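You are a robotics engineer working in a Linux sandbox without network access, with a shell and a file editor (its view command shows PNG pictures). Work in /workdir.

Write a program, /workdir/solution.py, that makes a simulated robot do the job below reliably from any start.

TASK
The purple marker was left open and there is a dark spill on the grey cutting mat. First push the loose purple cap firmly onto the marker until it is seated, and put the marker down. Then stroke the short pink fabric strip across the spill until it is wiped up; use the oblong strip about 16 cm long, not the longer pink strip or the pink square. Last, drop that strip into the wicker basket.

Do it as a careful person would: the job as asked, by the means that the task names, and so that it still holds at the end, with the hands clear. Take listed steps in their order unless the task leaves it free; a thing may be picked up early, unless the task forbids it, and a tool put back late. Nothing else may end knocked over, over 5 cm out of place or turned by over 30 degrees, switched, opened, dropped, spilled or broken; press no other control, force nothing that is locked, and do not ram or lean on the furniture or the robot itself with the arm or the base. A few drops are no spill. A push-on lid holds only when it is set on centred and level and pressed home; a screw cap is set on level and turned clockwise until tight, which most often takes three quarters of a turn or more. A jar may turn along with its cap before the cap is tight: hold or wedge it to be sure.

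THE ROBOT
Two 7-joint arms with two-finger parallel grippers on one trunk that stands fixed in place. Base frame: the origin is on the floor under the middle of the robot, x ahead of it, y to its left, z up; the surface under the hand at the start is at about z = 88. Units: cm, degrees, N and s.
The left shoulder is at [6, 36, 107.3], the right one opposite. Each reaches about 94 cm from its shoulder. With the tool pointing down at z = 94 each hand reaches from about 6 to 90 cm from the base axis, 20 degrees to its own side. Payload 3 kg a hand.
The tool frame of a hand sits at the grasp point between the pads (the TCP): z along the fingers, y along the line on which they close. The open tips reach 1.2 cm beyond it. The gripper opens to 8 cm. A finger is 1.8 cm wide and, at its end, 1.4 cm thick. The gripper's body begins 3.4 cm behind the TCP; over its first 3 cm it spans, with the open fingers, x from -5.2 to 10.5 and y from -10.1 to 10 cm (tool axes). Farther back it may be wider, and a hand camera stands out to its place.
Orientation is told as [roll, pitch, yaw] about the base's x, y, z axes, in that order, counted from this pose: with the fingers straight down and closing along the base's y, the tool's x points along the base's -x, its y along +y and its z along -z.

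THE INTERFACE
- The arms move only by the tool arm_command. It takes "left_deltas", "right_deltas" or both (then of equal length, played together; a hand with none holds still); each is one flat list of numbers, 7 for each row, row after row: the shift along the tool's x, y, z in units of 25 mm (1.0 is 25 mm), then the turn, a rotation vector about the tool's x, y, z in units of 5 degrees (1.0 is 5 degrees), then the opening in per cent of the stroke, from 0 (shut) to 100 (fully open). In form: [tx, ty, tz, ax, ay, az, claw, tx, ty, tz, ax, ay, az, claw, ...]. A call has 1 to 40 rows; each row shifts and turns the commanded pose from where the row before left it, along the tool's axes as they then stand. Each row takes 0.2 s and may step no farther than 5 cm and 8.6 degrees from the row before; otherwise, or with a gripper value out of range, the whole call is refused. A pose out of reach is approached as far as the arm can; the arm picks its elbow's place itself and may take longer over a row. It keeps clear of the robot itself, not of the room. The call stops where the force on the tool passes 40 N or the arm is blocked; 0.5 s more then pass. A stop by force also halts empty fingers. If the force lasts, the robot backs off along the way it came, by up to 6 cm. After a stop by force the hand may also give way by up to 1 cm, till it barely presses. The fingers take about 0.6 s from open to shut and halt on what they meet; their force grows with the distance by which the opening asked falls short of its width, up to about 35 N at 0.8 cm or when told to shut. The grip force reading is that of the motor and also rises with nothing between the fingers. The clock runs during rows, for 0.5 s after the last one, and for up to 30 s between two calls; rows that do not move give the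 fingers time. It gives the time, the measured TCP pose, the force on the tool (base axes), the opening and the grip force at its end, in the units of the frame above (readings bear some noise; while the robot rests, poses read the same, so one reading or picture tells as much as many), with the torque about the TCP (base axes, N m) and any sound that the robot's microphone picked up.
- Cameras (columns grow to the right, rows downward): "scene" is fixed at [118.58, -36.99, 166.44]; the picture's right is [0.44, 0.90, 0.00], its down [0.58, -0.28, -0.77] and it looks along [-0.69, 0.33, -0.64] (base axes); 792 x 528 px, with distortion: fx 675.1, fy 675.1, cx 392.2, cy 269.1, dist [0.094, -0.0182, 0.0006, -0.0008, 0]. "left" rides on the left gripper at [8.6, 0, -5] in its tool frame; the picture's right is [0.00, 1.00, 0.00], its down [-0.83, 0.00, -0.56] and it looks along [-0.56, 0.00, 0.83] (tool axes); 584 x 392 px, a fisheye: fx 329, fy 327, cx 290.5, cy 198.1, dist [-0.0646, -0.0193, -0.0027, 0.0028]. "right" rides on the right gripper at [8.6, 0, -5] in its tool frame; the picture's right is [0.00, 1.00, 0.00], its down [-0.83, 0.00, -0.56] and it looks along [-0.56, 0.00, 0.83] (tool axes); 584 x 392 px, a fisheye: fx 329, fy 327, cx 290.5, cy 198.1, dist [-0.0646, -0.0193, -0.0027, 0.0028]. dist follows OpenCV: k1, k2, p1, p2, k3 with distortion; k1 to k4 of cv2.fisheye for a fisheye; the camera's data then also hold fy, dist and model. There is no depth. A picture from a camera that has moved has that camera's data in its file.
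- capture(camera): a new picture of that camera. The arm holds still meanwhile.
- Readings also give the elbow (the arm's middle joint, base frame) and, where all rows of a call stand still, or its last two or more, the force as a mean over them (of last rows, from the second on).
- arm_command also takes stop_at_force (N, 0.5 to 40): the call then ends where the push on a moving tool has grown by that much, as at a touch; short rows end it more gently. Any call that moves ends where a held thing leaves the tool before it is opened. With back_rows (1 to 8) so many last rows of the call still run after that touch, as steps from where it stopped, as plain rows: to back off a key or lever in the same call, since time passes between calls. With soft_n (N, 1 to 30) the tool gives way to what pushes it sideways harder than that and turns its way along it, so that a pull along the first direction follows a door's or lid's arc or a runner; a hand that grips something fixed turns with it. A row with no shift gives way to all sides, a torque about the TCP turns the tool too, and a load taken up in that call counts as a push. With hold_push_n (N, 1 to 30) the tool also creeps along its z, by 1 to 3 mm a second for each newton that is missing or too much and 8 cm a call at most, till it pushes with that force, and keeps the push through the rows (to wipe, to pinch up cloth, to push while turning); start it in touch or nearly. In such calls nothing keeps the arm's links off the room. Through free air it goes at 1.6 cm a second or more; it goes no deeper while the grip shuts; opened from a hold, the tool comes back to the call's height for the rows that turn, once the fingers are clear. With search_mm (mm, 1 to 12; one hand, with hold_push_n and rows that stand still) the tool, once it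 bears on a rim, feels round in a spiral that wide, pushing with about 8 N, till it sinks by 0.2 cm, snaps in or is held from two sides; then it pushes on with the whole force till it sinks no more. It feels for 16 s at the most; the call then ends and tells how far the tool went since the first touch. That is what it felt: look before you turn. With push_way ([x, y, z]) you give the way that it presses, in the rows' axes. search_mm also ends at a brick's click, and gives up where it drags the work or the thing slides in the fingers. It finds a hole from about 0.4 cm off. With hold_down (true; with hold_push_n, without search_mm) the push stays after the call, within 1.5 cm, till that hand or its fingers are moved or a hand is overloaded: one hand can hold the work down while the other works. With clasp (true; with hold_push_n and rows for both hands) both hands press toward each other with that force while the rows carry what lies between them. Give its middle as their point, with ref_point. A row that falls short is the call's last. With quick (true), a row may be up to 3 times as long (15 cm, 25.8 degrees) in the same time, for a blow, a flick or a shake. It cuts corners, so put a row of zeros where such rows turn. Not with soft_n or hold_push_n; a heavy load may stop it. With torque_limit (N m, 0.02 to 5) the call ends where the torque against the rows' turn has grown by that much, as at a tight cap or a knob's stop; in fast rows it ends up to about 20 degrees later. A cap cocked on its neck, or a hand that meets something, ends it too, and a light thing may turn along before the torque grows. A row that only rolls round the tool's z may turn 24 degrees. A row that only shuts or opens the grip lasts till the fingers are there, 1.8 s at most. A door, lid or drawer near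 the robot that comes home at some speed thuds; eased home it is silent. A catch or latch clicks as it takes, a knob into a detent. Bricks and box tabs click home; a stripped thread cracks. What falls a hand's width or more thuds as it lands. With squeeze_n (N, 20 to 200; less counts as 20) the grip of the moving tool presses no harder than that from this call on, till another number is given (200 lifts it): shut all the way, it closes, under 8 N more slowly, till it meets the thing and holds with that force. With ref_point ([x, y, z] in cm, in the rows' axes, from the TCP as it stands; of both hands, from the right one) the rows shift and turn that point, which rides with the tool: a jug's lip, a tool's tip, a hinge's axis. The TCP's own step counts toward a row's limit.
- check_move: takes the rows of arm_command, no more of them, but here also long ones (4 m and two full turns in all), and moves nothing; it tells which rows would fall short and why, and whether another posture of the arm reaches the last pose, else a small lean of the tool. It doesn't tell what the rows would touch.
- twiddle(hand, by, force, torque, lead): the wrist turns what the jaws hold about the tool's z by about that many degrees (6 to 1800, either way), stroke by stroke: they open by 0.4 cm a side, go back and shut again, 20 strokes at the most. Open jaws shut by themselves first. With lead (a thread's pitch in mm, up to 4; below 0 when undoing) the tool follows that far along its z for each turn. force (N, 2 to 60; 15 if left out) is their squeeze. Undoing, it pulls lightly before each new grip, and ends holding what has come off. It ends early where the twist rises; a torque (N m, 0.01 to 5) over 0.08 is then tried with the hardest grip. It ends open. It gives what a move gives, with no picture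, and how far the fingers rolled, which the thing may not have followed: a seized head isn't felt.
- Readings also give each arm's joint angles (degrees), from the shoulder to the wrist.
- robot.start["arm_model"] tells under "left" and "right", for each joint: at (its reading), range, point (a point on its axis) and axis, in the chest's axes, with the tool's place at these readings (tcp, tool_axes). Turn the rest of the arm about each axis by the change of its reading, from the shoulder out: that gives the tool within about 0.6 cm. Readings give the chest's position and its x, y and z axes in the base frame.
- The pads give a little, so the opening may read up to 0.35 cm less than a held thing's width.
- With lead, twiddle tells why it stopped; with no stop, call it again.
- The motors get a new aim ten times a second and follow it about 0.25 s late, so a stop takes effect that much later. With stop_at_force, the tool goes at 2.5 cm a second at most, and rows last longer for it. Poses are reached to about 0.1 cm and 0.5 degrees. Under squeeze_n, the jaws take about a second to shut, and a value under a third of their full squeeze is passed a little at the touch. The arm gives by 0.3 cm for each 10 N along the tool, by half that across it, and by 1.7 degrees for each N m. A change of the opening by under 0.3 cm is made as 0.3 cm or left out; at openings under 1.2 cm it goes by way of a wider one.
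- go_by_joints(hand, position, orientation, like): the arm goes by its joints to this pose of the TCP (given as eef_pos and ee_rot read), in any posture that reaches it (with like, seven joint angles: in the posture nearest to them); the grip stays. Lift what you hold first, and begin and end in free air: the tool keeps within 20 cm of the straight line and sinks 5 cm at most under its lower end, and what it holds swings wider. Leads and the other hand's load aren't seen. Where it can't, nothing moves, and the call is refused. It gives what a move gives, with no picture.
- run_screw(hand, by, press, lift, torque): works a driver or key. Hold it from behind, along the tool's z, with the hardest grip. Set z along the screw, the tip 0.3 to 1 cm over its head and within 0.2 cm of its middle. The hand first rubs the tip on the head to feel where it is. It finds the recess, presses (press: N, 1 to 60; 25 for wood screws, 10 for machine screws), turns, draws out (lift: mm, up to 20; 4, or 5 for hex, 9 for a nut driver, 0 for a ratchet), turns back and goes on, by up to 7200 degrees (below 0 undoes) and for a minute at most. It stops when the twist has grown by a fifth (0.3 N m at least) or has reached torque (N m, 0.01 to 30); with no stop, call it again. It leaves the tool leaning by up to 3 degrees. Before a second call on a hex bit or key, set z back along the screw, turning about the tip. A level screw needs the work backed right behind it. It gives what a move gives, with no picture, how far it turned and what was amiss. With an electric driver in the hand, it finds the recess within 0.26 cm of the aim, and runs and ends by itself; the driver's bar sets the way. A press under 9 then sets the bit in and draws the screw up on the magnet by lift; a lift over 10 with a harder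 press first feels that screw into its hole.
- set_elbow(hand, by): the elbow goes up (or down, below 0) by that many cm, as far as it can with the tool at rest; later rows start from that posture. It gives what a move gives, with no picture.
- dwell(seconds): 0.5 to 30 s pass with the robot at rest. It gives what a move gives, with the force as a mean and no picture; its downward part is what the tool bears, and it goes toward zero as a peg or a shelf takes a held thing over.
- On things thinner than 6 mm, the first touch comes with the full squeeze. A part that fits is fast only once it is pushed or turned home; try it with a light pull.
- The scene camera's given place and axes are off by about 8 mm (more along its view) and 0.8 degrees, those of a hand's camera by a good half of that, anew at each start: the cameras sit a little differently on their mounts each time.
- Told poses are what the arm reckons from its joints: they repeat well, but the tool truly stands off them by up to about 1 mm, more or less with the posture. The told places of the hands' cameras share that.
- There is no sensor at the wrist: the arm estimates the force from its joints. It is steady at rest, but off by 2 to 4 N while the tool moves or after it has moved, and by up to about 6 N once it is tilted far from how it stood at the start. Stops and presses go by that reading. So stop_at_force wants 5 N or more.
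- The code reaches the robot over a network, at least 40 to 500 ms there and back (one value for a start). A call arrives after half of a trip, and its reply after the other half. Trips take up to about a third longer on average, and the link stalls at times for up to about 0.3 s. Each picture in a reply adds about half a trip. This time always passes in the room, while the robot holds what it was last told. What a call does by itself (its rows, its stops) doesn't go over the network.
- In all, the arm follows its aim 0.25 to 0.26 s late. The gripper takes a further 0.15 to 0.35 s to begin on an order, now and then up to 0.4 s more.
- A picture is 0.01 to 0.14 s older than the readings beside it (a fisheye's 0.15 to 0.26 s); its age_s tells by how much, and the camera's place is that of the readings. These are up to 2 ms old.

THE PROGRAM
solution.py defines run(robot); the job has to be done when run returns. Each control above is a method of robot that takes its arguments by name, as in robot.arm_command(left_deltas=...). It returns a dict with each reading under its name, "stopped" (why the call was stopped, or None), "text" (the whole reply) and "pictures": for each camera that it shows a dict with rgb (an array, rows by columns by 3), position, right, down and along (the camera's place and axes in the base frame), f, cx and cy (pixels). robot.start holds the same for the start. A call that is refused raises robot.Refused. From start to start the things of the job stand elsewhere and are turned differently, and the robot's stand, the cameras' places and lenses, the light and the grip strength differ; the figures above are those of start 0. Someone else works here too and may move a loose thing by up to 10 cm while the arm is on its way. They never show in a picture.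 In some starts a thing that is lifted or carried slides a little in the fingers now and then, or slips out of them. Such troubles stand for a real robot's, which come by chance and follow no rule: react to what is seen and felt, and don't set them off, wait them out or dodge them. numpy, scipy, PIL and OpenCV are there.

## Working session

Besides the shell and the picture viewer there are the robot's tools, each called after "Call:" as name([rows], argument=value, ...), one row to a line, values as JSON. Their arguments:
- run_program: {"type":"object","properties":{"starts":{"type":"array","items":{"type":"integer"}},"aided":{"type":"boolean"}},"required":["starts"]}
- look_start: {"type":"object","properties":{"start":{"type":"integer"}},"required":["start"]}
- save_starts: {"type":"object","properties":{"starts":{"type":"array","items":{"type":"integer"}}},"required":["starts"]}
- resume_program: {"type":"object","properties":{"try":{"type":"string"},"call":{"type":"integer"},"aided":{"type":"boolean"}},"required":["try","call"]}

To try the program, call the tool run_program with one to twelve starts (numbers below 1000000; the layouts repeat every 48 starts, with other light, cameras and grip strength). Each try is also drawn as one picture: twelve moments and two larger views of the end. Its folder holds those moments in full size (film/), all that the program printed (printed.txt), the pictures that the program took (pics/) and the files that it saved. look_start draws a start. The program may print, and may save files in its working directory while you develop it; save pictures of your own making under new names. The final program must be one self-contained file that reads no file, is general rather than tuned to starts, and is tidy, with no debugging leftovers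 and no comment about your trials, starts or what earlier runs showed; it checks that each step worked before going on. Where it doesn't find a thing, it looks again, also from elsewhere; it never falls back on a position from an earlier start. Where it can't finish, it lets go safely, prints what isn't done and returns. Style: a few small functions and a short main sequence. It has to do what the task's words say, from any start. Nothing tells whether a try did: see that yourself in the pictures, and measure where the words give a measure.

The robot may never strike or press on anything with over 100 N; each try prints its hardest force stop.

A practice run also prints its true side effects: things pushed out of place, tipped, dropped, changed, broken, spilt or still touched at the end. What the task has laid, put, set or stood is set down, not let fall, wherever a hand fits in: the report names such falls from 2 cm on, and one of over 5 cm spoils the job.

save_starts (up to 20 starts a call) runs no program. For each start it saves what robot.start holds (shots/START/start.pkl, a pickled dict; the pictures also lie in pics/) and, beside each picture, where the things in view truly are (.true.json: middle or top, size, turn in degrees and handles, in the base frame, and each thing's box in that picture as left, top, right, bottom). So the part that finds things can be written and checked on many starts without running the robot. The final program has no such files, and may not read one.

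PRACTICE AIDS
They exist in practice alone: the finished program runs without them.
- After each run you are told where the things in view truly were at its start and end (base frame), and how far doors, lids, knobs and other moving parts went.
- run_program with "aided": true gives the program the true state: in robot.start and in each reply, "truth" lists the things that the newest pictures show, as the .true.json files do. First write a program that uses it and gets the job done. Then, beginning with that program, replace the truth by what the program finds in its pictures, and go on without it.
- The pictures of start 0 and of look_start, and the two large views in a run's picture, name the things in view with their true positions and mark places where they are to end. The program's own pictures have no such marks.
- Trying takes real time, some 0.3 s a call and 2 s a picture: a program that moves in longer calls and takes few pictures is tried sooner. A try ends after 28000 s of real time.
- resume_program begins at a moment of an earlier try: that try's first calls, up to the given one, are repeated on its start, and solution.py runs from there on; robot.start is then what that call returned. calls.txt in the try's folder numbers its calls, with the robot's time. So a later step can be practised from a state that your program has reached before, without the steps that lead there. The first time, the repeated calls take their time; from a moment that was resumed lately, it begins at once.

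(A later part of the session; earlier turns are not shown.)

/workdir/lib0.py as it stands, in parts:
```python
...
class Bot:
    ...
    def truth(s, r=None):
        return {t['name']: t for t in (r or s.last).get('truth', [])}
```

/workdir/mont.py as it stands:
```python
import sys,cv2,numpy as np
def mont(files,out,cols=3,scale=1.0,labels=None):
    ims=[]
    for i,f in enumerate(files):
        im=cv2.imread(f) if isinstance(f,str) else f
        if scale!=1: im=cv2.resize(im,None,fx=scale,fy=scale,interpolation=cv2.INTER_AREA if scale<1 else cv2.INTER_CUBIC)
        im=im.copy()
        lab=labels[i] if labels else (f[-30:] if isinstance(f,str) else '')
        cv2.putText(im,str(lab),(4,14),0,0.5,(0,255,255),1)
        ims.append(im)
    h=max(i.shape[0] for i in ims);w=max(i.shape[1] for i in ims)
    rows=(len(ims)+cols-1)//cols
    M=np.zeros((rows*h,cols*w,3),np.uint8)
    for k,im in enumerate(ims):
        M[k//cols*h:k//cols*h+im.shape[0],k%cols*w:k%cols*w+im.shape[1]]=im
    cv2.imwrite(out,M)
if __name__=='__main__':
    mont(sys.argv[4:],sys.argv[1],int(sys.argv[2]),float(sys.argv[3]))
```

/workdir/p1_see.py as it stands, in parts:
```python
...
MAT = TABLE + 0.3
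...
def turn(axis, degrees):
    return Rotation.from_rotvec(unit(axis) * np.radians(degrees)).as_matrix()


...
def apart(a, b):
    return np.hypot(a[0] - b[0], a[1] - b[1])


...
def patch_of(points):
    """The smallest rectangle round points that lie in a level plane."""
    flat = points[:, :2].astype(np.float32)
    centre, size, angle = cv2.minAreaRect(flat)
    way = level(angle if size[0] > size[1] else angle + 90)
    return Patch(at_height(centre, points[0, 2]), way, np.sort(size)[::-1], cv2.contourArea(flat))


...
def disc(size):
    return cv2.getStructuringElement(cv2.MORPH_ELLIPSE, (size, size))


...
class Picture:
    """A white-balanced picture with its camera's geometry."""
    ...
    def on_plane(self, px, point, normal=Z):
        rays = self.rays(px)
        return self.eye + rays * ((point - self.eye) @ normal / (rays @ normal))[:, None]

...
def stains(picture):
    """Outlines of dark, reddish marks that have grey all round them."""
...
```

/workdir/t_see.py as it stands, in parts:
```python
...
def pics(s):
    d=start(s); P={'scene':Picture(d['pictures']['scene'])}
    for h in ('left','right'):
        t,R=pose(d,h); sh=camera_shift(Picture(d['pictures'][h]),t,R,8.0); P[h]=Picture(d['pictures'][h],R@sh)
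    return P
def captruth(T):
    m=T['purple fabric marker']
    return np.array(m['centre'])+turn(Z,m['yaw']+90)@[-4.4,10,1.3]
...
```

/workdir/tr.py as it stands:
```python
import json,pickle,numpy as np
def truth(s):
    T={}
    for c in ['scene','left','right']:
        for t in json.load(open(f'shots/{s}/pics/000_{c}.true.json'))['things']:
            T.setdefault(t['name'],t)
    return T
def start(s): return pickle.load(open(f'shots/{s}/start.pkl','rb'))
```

View /workdir/v/a.png

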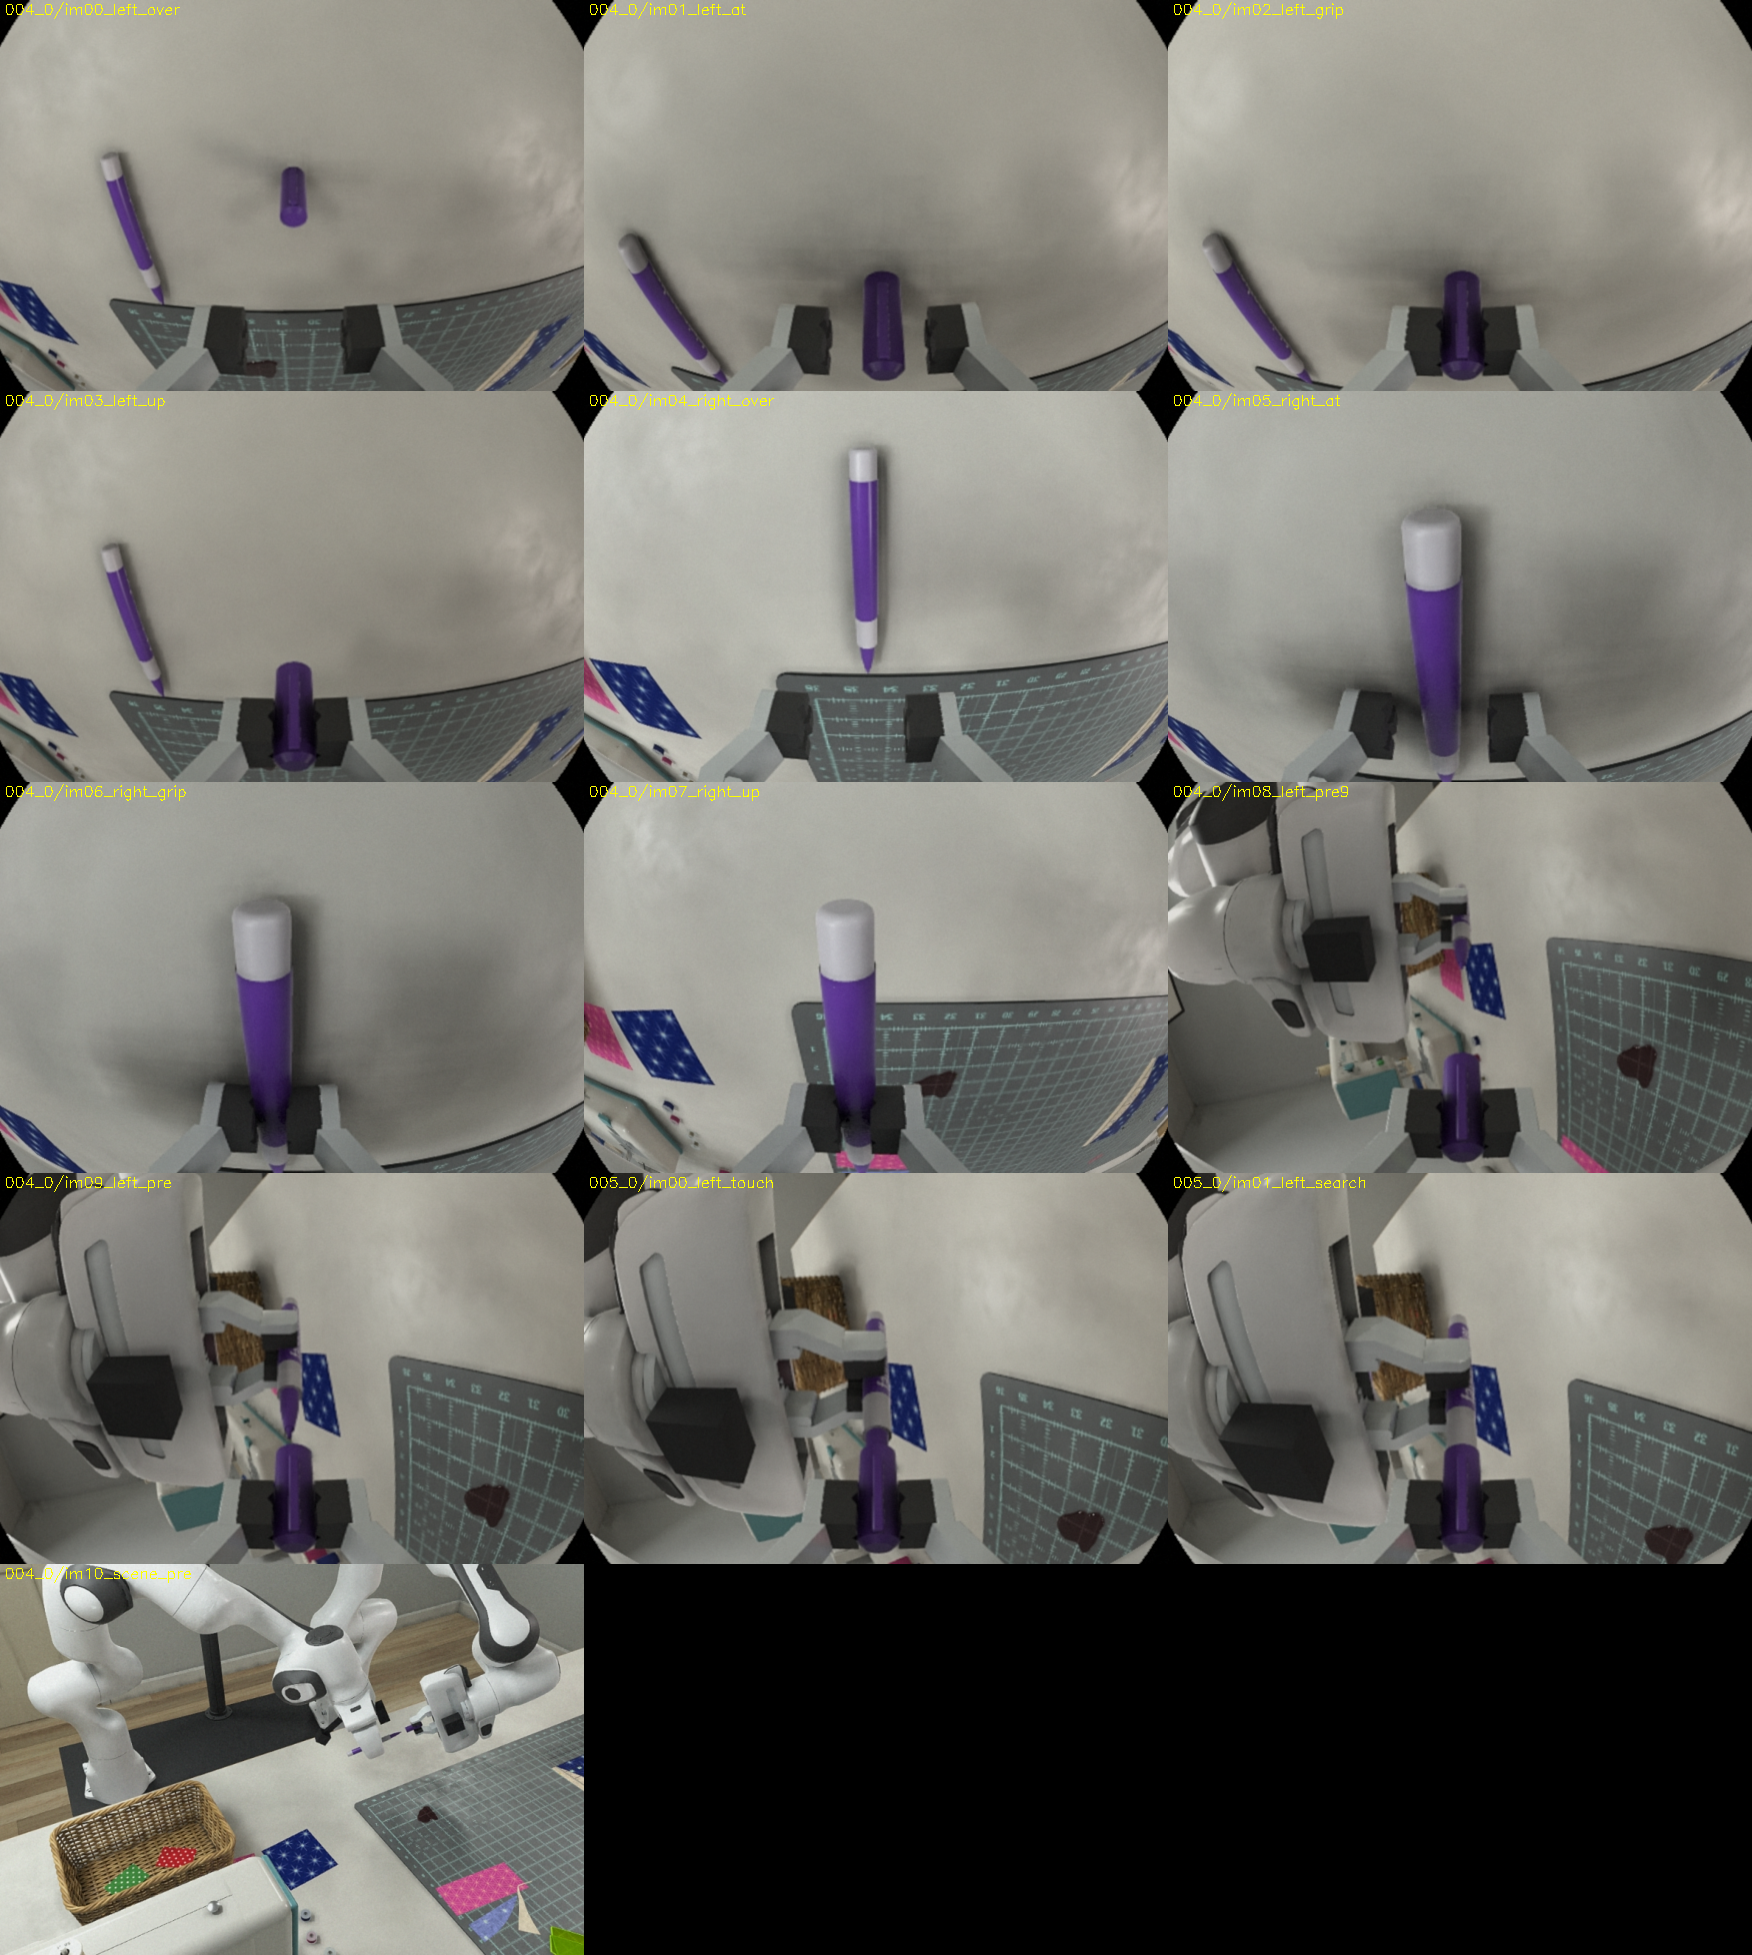

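```bash
cd /workdir && cat > t_spill.py <<'EOF'
import sys
from t_see import *
from mont import mont
ims=[];lab=[]
for s in map(int,sys.argv[1:]):
    P=pics(s)
    for c,p in P.items():
        im=np.clip(p.rgb[...,::-1],0,255).astype(np.uint8).copy()
        for o in stains(p):
            cv2.polylines(im,[o.astype(np.int32)],True,(0,255,0),1)
        ims.append(cv2.resize(im,(584,392)));lab.append(f'{s}{c}')
mont(ims,'v/a.png',3,1,lab)
EOF
python3 t_spill.py 0 1 2 3
```

```text
(no output)
```

View /workdir/v/a.png

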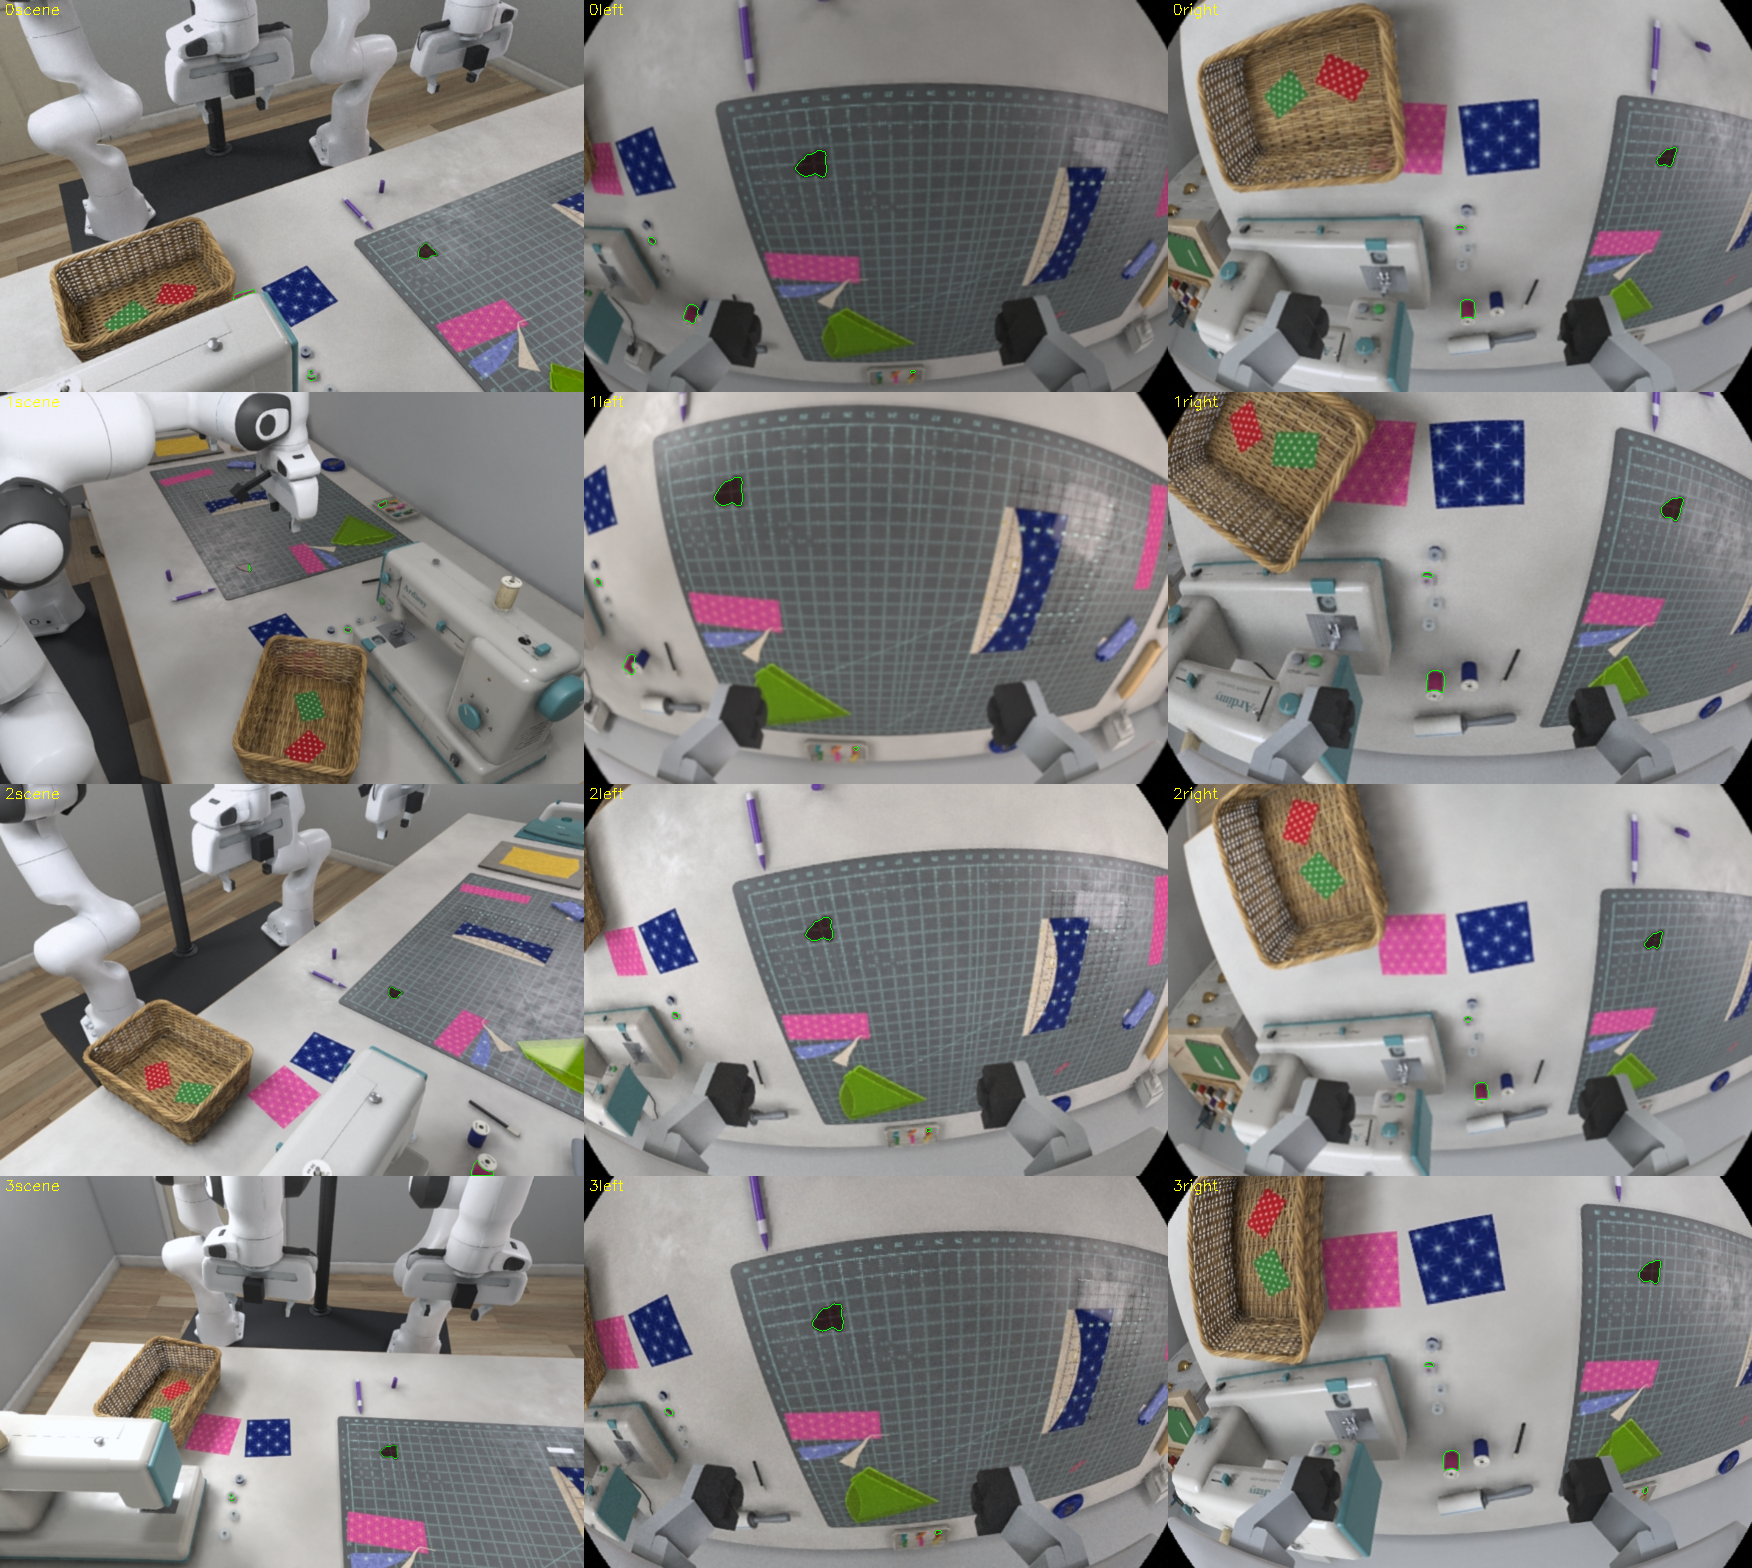

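```bash
cd /workdir && cat > t_spill2.py <<'EOF'
import sys
from t_see import *
for s in range(36):
    P=pics(s); T=truth(s); m=T['purple fabric marker']; mc=np.array(m['centre']); sp=mc+turn(Z,m['yaw']+90)@[16.5,6.3,0]
    out=[]
    for c,p in P.items():
        for o in stains(p):
            q=patch_of(p.on_plane(o,Z*MAT))
            if not 4<q.area<80: continue
            filled=cv2.fillPoly(np.zeros(p.hue.shape,np.uint8),[o.astype(np.int32)],1)
            around=cv2.dilate(filled,disc(31))>cv2.dilate(filled,disc(5))
            r,g,b=p.rgb[around].T
            out.append('%s%s d%.0f a%.0f t%.2f s%.2f'%(c[0],'*' if apart(q.centre,sp)<7 else ' ',apart(q.centre,sp),q.area,np.percentile(g/(r+1),80),np.median(p.sat[filled>0])))
    print(s,' | '.join(out))
EOF
python3 t_spill2.py
```

```text
0 s  d40 a5 t1.00 s0.39 | s* d1 a12 t1.06 s0.33 | l  d55 a32 t1.02 s0.51 | l* d1 a12 t1.09 s0.30 | r  d52 a22 t0.99 s0.54 | r* d1 a12 t1.05 s0.33
1 s  d65 a10 t0.98 s0.30 | l  d57 a28 t0.97 s0.31 | l* d1 a13 t1.07 s0.31 | r  d52 a19 t0.99 s0.55 | r* d1 a13 t1.04 s0.35
2 s  d48 a6 t0.98 s0.59 | s* d1 a11 t1.07 s0.30 | l* d1 a12 t1.09 s0.28 | r  d51 a22 t0.99 s0.44 | r* d0 a10 t1.07 s0.30
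3 s* d1 a11 t1.09 s0.31 | l* d1 a12 t1.09 s0.30 | r  d65 a4 t1.01 s0.40 | r  d52 a18 t0.99 s0.55 | r* d1 a13 t1.06 s0.33
4 s* d1 a12 t1.08 s0.32 | l  d63 a5 t0.96 s0.41 | l  d54 a18 t0.98 s0.40 | l* d1 a12 t1.07 s0.29 | r  d52 a23 t0.99 s0.56 | r* d0 a12 t1.07 s0.32
5 s* d1 a13 t1.06 s0.33 | s  d53 a10 t0.99 s0.62 | l  d65 a5 t0.96 s0.37 | l  d53 a21 t0.97 s0.44 | l* d1 a13 t1.07 s0.30 | r  d52 a18 t0.99 s0.54 | r* d1 a13 t1.06 s0.34
6 s* d0 a12 t1.09 s0.32 | l  d54 a27 t0.97 s0.48 | l* d1 a12 t1.08 s0.33 | r  d52 a23 t0.99 s0.50 | r* d1 a12 t1.08 s0.31
7 s* d3 a12 t1.07 s0.34 | l  d54 a24 t0.97 s0.39 | l* d1 a12 t1.07 s0.33 | r  d52 a18 t0.99 s0.51 | r* d1 a12 t1.06 s0.32
8 s* d4 a13 t1.01 s0.36 | s  d71 a10 t0.97 s0.31 | l  d52 a27 t0.99 s0.45 | l* d0 a12 t1.09 s0.29 | r  d53 a17 t0.99 s0.53 | r* d1 a13 t1.05 s0.33
9 s* d2 a12 t1.09 s0.30 | l  d52 a18 t0.97 s0.43 | l* d0 a12 t1.07 s0.28 | r  d66 a6 t1.00 s0.33 | r  d52 a16 t0.99 s0.56 | r* d1 a13 t1.04 s0.35
10 s  d52 a5 t0.98 s0.44 | s* d2 a11 t1.08 s0.29 | l  d64 a5 t0.97 s0.34 | l  d53 a26 t0.98 s0.37 | l* d0 a12 t1.08 s0.30 | r  d52 a17 t0.99 s0.52 | r* d0 a12 t1.06 s0.33
11 s* d3 a5 t1.01 s0.15 | s  d72 a11 t0.98 s0.31 | s  d76 a5 t1.02 s0.24 | l  d53 a25 t0.98 s0.44 | l* d0 a12 t1.08 s0.29 | r  d52 a19 t0.99 s0.55 | r* d0 a13 t1.06 s0.34
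12 s* d2 a13 t1.09 s0.31 | l  d168 a64 t1.00 s0.18 | l  d54 a29 t1.00 s0.38 | l* d1 a11 t1.09 s0.26 | r  d53 a20 t0.99 s0.57 | r* d1 a13 t1.03 s0.35
13 s* d1 a12 t1.08 s0.32 | l  d56 a29 t0.97 s0.44 | l  d41 a4 t0.98 s0.19 | l* d1 a13 t1.07 s0.34 | r  d65 a5 t1.00 s0.37 | r  d51 a15 t0.99 s0.59 | r* d1 a13 t1.04 s0.34
14 s  d74 a5 t0.99 s0.16 | s* d3 a12 t1.04 s0.33 | l  d54 a21 t0.97 s0.40 | l* d1 a13 t1.06 s0.31 | r  d53 a20 t0.99 s0.44 | r* d1 a11 t1.07 s0.31
15 s* d1 a13 t1.08 s0.32 | l  d56 a27 t0.97 s0.42 | l* d1 a13 t1.08 s0.33 | r  d53 a23 t0.99 s0.51 | r* d0 a12 t1.06 s0.32
16 s  d49 a14 t0.98 s0.57 | s* d2 a10 t1.06 s0.26 | l  d55 a27 t0.97 s0.37 | l* d1 a13 t1.06 s0.31 | r  d52 a21 t0.99 s0.52 | r* d1 a12 t1.04 s0.35
17 s* d0 a12 t1.08 s0.32 | l  d64 a5 t0.98 s0.41 | l  d53 a25 t0.98 s0.42 | l* d0 a12 t1.08 s0.30 | r  d53 a22 t0.99 s0.58 | r* d1 a13 t1.07 s0.34
18 s* d1 a12 t1.08 s0.31 | l* d1 a12 t1.08 s0.30 | r  d52 a20 t0.99 s0.56 | r* d1 a13 t1.02 s0.38
19 s* d4 a13 t1.07 s0.31 | l  d55 a27 t0.97 s0.50 | l  d40 a4 t0.97 s0.19 | l* d1 a13 t1.08 s0.33 | r  d51 a17 t0.99 s0.54 | r* d1 a12 t1.06 s0.33
20 s* d2 a13 t1.07 s0.31 | s  d54 a6 t0.99 s0.54 | l  d53 a25 t0.99 s0.44 | l* d0 a12 t1.08 s0.29 | r  d53 a22 t0.99 s0.54 | r* d1 a12 t1.04 s0.34
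21 s* d2 a11 t1.09 s0.26 | s  d52 a18 t0.98 s0.49 | l  d55 a27 t0.97 s0.30 | l* d1 a11 t1.07 s0.32 | r  d52 a16 t0.99 s0.51 | r* d1 a12 t1.05 s0.33
22 s* d1 a11 t1.09 s0.28 | l  d54 a23 t0.98 s0.45 | l* d1 a13 t1.07 s0.32 | r  d66 a7 t1.03 s0.33 | r  d52 a19 t0.99 s0.56 | r* d0 a13 t1.03 s0.37
23 s* d1 a10 t1.02 s0.20 | l  d64 a6 t0.96 s0.36 | l  d53 a25 t0.97 s0.42 | l* d1 a12 t1.08 s0.30 | r  d53 a19 t0.99 s0.55 | r* d1 a12 t1.07 s0.31
24 s* d3 a9 t1.03 s0.22 | s  d68 a10 t0.99 s0.28 | l  d54 a24 t0.97 s0.44 | l* d1 a13 t1.08 s0.30 | r  d65 a7 t1.01 s0.26 | r  d52 a16 t0.99 s0.46 | r* d1 a11 t1.06 s0.32
25 s* d2 a12 t1.07 s0.31 | l  d66 a4 t0.96 s0.47 | l  d53 a19 t0.97 s0.35 | l* d1 a12 t1.06 s0.30 | r  d53 a19 t0.99 s0.57 | r* d1 a13 t1.02 s0.37
26 s* d2 a11 t1.08 s0.31 | l  d64 a5 t0.99 s0.28 | l  d54 a29 t0.98 s0.44 | l* d1 a12 t1.09 s0.28 | r  d53 a19 t0.99 s0.44 | r* d1 a11 t1.07 s0.30
27 s* d1 a12 t1.07 s0.32 | l  d56 a33 t0.99 s0.45 | l* d1 a12 t1.09 s0.27 | r  d69 a12 t1.01 s0.24 | r  d67 a6 t1.01 s0.28 | r  d53 a23 t0.99 s0.50 | r* d0 a12 t1.05 s0.33
28 s  d51 a8 t0.98 s0.56 | s  d45 a35 t1.00 s0.57 | s* d1 a11 t1.06 s0.31 | l  d65 a4 t0.98 s0.31 | l  d55 a29 t0.98 s0.38 | l* d1 a12 t1.08 s0.27 | r  d64 a5 t1.04 s0.19 | r  d154 a6 t1.00 s0.20 | r  d52 a17 t0.99 s0.46 | r* d1 a11 t1.06 s0.32
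29 s* d3 a12 t1.07 s0.33 | l  d55 a31 t0.99 s0.43 | l* d1 a12 t1.09 s0.27 | r  d52 a21 t0.99 s0.57 | r* d1 a13 t1.03 s0.36
30 s* d2 a13 t0.99 s0.24 | s  d73 a5 t1.00 s0.21 | s  d67 a12 t0.97 s0.26 | l  d54 a25 t0.97 s0.43 | l* d1 a12 t1.08 s0.29 | r  d52 a18 t0.99 s0.55 | r* d1 a13 t1.04 s0.35
31 s* d2 a13 t1.07 s0.33 | l  d55 a30 t1.01 s0.49 | l* d1 a12 t1.10 s0.27 | r  d68 a14 t1.05 s0.23 | r  d53 a22 t0.99 s0.50 | r* d1 a11 t1.05 s0.35
32 s* d1 a11 t1.08 s0.30 | l  d55 a28 t0.97 s0.41 | l* d1 a12 t1.07 s0.29 | r  d52 a17 t0.99 s0.54 | r* d1 a13 t1.03 s0.34
33 s* d0 a13 t1.07 s0.34 | l  d54 a24 t0.98 s0.45 | l* d1 a12 t1.08 s0.30 | r  d52 a20 t0.99 s0.47 | r* d1 a12 t1.07 s0.32
34 s* d3 a12 t1.07 s0.32 | l  d163 a72 t0.97 s0.19 | l  d54 a24 t0.98 s0.32 | l* d1 a12 t1.07 s0.32 | r  d53 a20 t0.99 s0.54 | r* d1 a12 t1.05 s0.34
35 s* d3 a10 t1.07 s0.32 | l  d65 a4 t0.98 s0.35 | l  d54 a25 t0.99 s0.41 | l* d1 a12 t1.09 s0.28 | r  d68 a8 t1.01 s0.26 | r  d52 a19 t0.99 s0.53 | r* d1 a12 t1.07 s0.33
```

```bash
cd /workdir && ls runs/00[678]*/im*.pkl && cat > t_rem.py <<'EOF'
import sys,glob,pickle
from p1_see import *
from mont import mont
ims=[];lab=[]
for a in sys.argv[1:]:
  for f in sorted(glob.glob(a)):
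    r=pickle.load(open(f,'rb')); d=list(r['pictures'].values())[0]; p=Picture(d)
    im=np.clip(p.rgb[...,::-1],0,255).astype(np.uint8).copy()
    for o in stains(p):
        cv2.polylines(im,[o.astype(np.int32)],True,(0,255,0),1)
    ims.append(cv2.resize(im,(584,392)));lab.append(f[5:])
mont(ims,'v/a.png',3,1,lab)
EOF
python3 t_rem.py 'runs/006*/im0[015]*.pkl' 'runs/006*/im1[0-2]*.pkl' 'runs/007*/im*left*.pkl' 'runs/008*/im*.pkl'; cat runs/007*/solution.py | tail -22;  cat runs/006*/printed.txt | cut -c1-200 | grep -v '^   '
```

```text
runs/006_start0/im00_left_touch.pkl
runs/006_start0/im01_left_pinch.pkl
runs/006_start0/im02_right_pinch.pkl
runs/006_start0/im03_left_drag.pkl
runs/006_start0/im04_right_drag.pkl
runs/006_start0/im05_left_before.pkl
runs/006_start0/im06_right_w1.pkl
runs/006_start0/im07_scene_w1.pkl
runs/006_start0/im08_left_w2.pkl
runs/006_start0/im09_right_w2.pkl
runs/006_start0/im10_left_up.pkl
runs/006_start0/im11_right_up.pkl
runs/006_start0/im12_scene_up.pkl
runs/007_start0/im00_left_w.pkl
runs/007_start0/im01_left_w.pkl
runs/007_start0/im02_left_w.pkl
runs/007_start0/im03_left_up.pkl
runs/007_start0/im04_left_over.pkl
runs/007_start0/im05_left_in.pkl
runs/007_start0/im06_left_out.pkl
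runs/008_start0/im00_left_w.pkl
runs/008_start0/im01_left_w.pkl
runs/008_start0/im02_left_w.pkl
runs/008_start0/im03_left_w.pkl
        return r
    def truth(s, r=None):
        return {t['name']: t for t in (r or s.last).get('truth', [])}
def tshow(b, r):
    T = b.truth(r)
    for n in ('short pink fabric strip',):
        if n in T: print('   ', n, T[n]['centre'], T[n]['own_corners'], T[n]['top_z'])

def run(robot):
    b = Bot(robot); b.claw = {'left': 0, 'right': 100}
    for i, y in enumerate([22.5, 22.5, 22.5]):
        p, R = b.pose('left')
        b.send({'left': b.rows('left', [([66, y, p[2]], R), ([56, y, p[2]], R), ([69, y, p[2]], R)], step=1.3)}, hold_push_n=5); b.show('wipe', 'left')
        tshow(b, b.snap('left', 'w'))
    b.move('right', [45, -35, 125], tool(0))
    b.move('left', [66, 21.5, 103], tool(0), step=2); b.show('up', 'left'); tshow(b, b.snap('left', 'up'))
    b.move('right', [25, -60, 125], tool(-30))
    b.move('left', [55, 10, 113], tool(-30), step=3); b.show('up', 'left')
    b.move('left', [51, -33, 111], tool(-57, 25), step=3); b.show('over', 'left'); tshow(b, b.snap('left', 'over'))
    b.move('left', [51, -33, 101], tool(-57, 25), step=2); b.show('in', 'left'); tshow(b, b.snap('left', 'in'))
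    b.grip('left', 6); b.show('open', 'left')
    b.move('left', [51, -30, 115], tool(-57, 25), step=2); b.show('out', 'left'); tshow(b, b.snap('left', 'out'))
over left t 6.3 [81.24, 19.8, 98.31] [0.0, -9.9, -0.1] F [0.3, 1.8, 1.0] T [-0.14, 0.12, 0.08] gap 4.0 0.0 q [8, 40, 6, 75, -7, 55, 16] []
near left t 8.0 [81.43, 19.8, 90.49] [-0.1, -10.1, 0.0] F [-0.3, 1.4, 0.2] T [-0.18, -0.01, -0.04] gap 4.0 0.0 q [9, 46, 5, 78, -8, 47, 17] []
STOPPED stopped in row 6 (left hand): the force on the tool changed by as much as was asked; the commanded pose now lies on the row's line, as far along as the tool got
touch left t 10.3 [81.36, 19.83, 89.73] [0.0, -10.1, -0.1] F [0.9, 0.8, 0.5] T [-0.07, 0.13, 0.13] gap 4.0 0.1 q [9, 46, 5, 78, -8, 46, 17] ["stopped in row 6 (left hand): the force on the tool change
press left t 12.7 [81.4, 19.82, 89.74] [0.0, -10.2, -0.1] F [0.8, 1.5, 4.8] T [-0.13, 0.18, 0.05] gap 4.0 0.2 q [9, 46, 5, 78, -8, 46, 17] []
pinch left t 19.7 [81.41, 19.79, 89.74] [0.0, -10.3, -0.1] F [0.6, 0.5, 4.4] T [-0.12, 0.02, 0.02] gap 0.21 3.5 q [9, 46, 5, 78, -8, 46, 17] []
up left t 22.4 [81.38, 19.79, 90.39] [0.0, -10.1, -0.1] F [0.1, 1.0, 0.1] T [-0.1, 0.03, -0.01] gap 0.2 3.1 q [9, 46, 5, 78, -8, 47, 17] []
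drag left t 25.4 [71.41, 19.79, 90.8] [0.0, -10.2, -0.1] F [0.3, 0.8, 1.1] T [0.19, 0.01, 0.1] gap 0.2 3.8 q [9, 28, 5, 107, -8, 35, 20] []
drag left t 28.5 [67.98, 21.49, 90.77] [0.0, 0.0, -0.1] F [-0.1, -0.6, 1.4] T [0.24, -0.02, 0.01] gap 0.2 4.2 q [7, 26, 7, 107, -4, 46, 16] []
press left t 31.5 [67.97, 21.5, 90.27] [0.0, 0.0, -0.1] F [1.0, 1.2, 1.9] T [0.04, 0.15, 0.24] gap 0.2 3.5 q [7, 27, 7, 108, -4, 46, 16] []
wipe1 left t 35.3 [54.05, 21.41, 89.62] [0.0, -0.3, -0.1] F [2.8, 0.4, 4.8] T [0.11, 0.17, 0.03] gap 0.21 3.2 q [8, 9, 9, 137, -2, 34, 18] []
wipe2 left t 40.4 [67.91, 21.46, 89.62] [0.0, 0.1, 0.3] F [-5.3, 0.4, 6.2] T [-0.22, -0.22, 0.0] gap 0.21 4.0 q [7, 28, 7, 108, -4, 45, 16] []
up left t 44.1 [66.02, 21.61, 102.87] [0.0, -0.2, -0.2] F [0.2, 0.8, -0.4] T [0.0, -0.02, -0.06] gap 0.2 3.3 q [6, 14, 8, 107, -2, 59, 15] []
```

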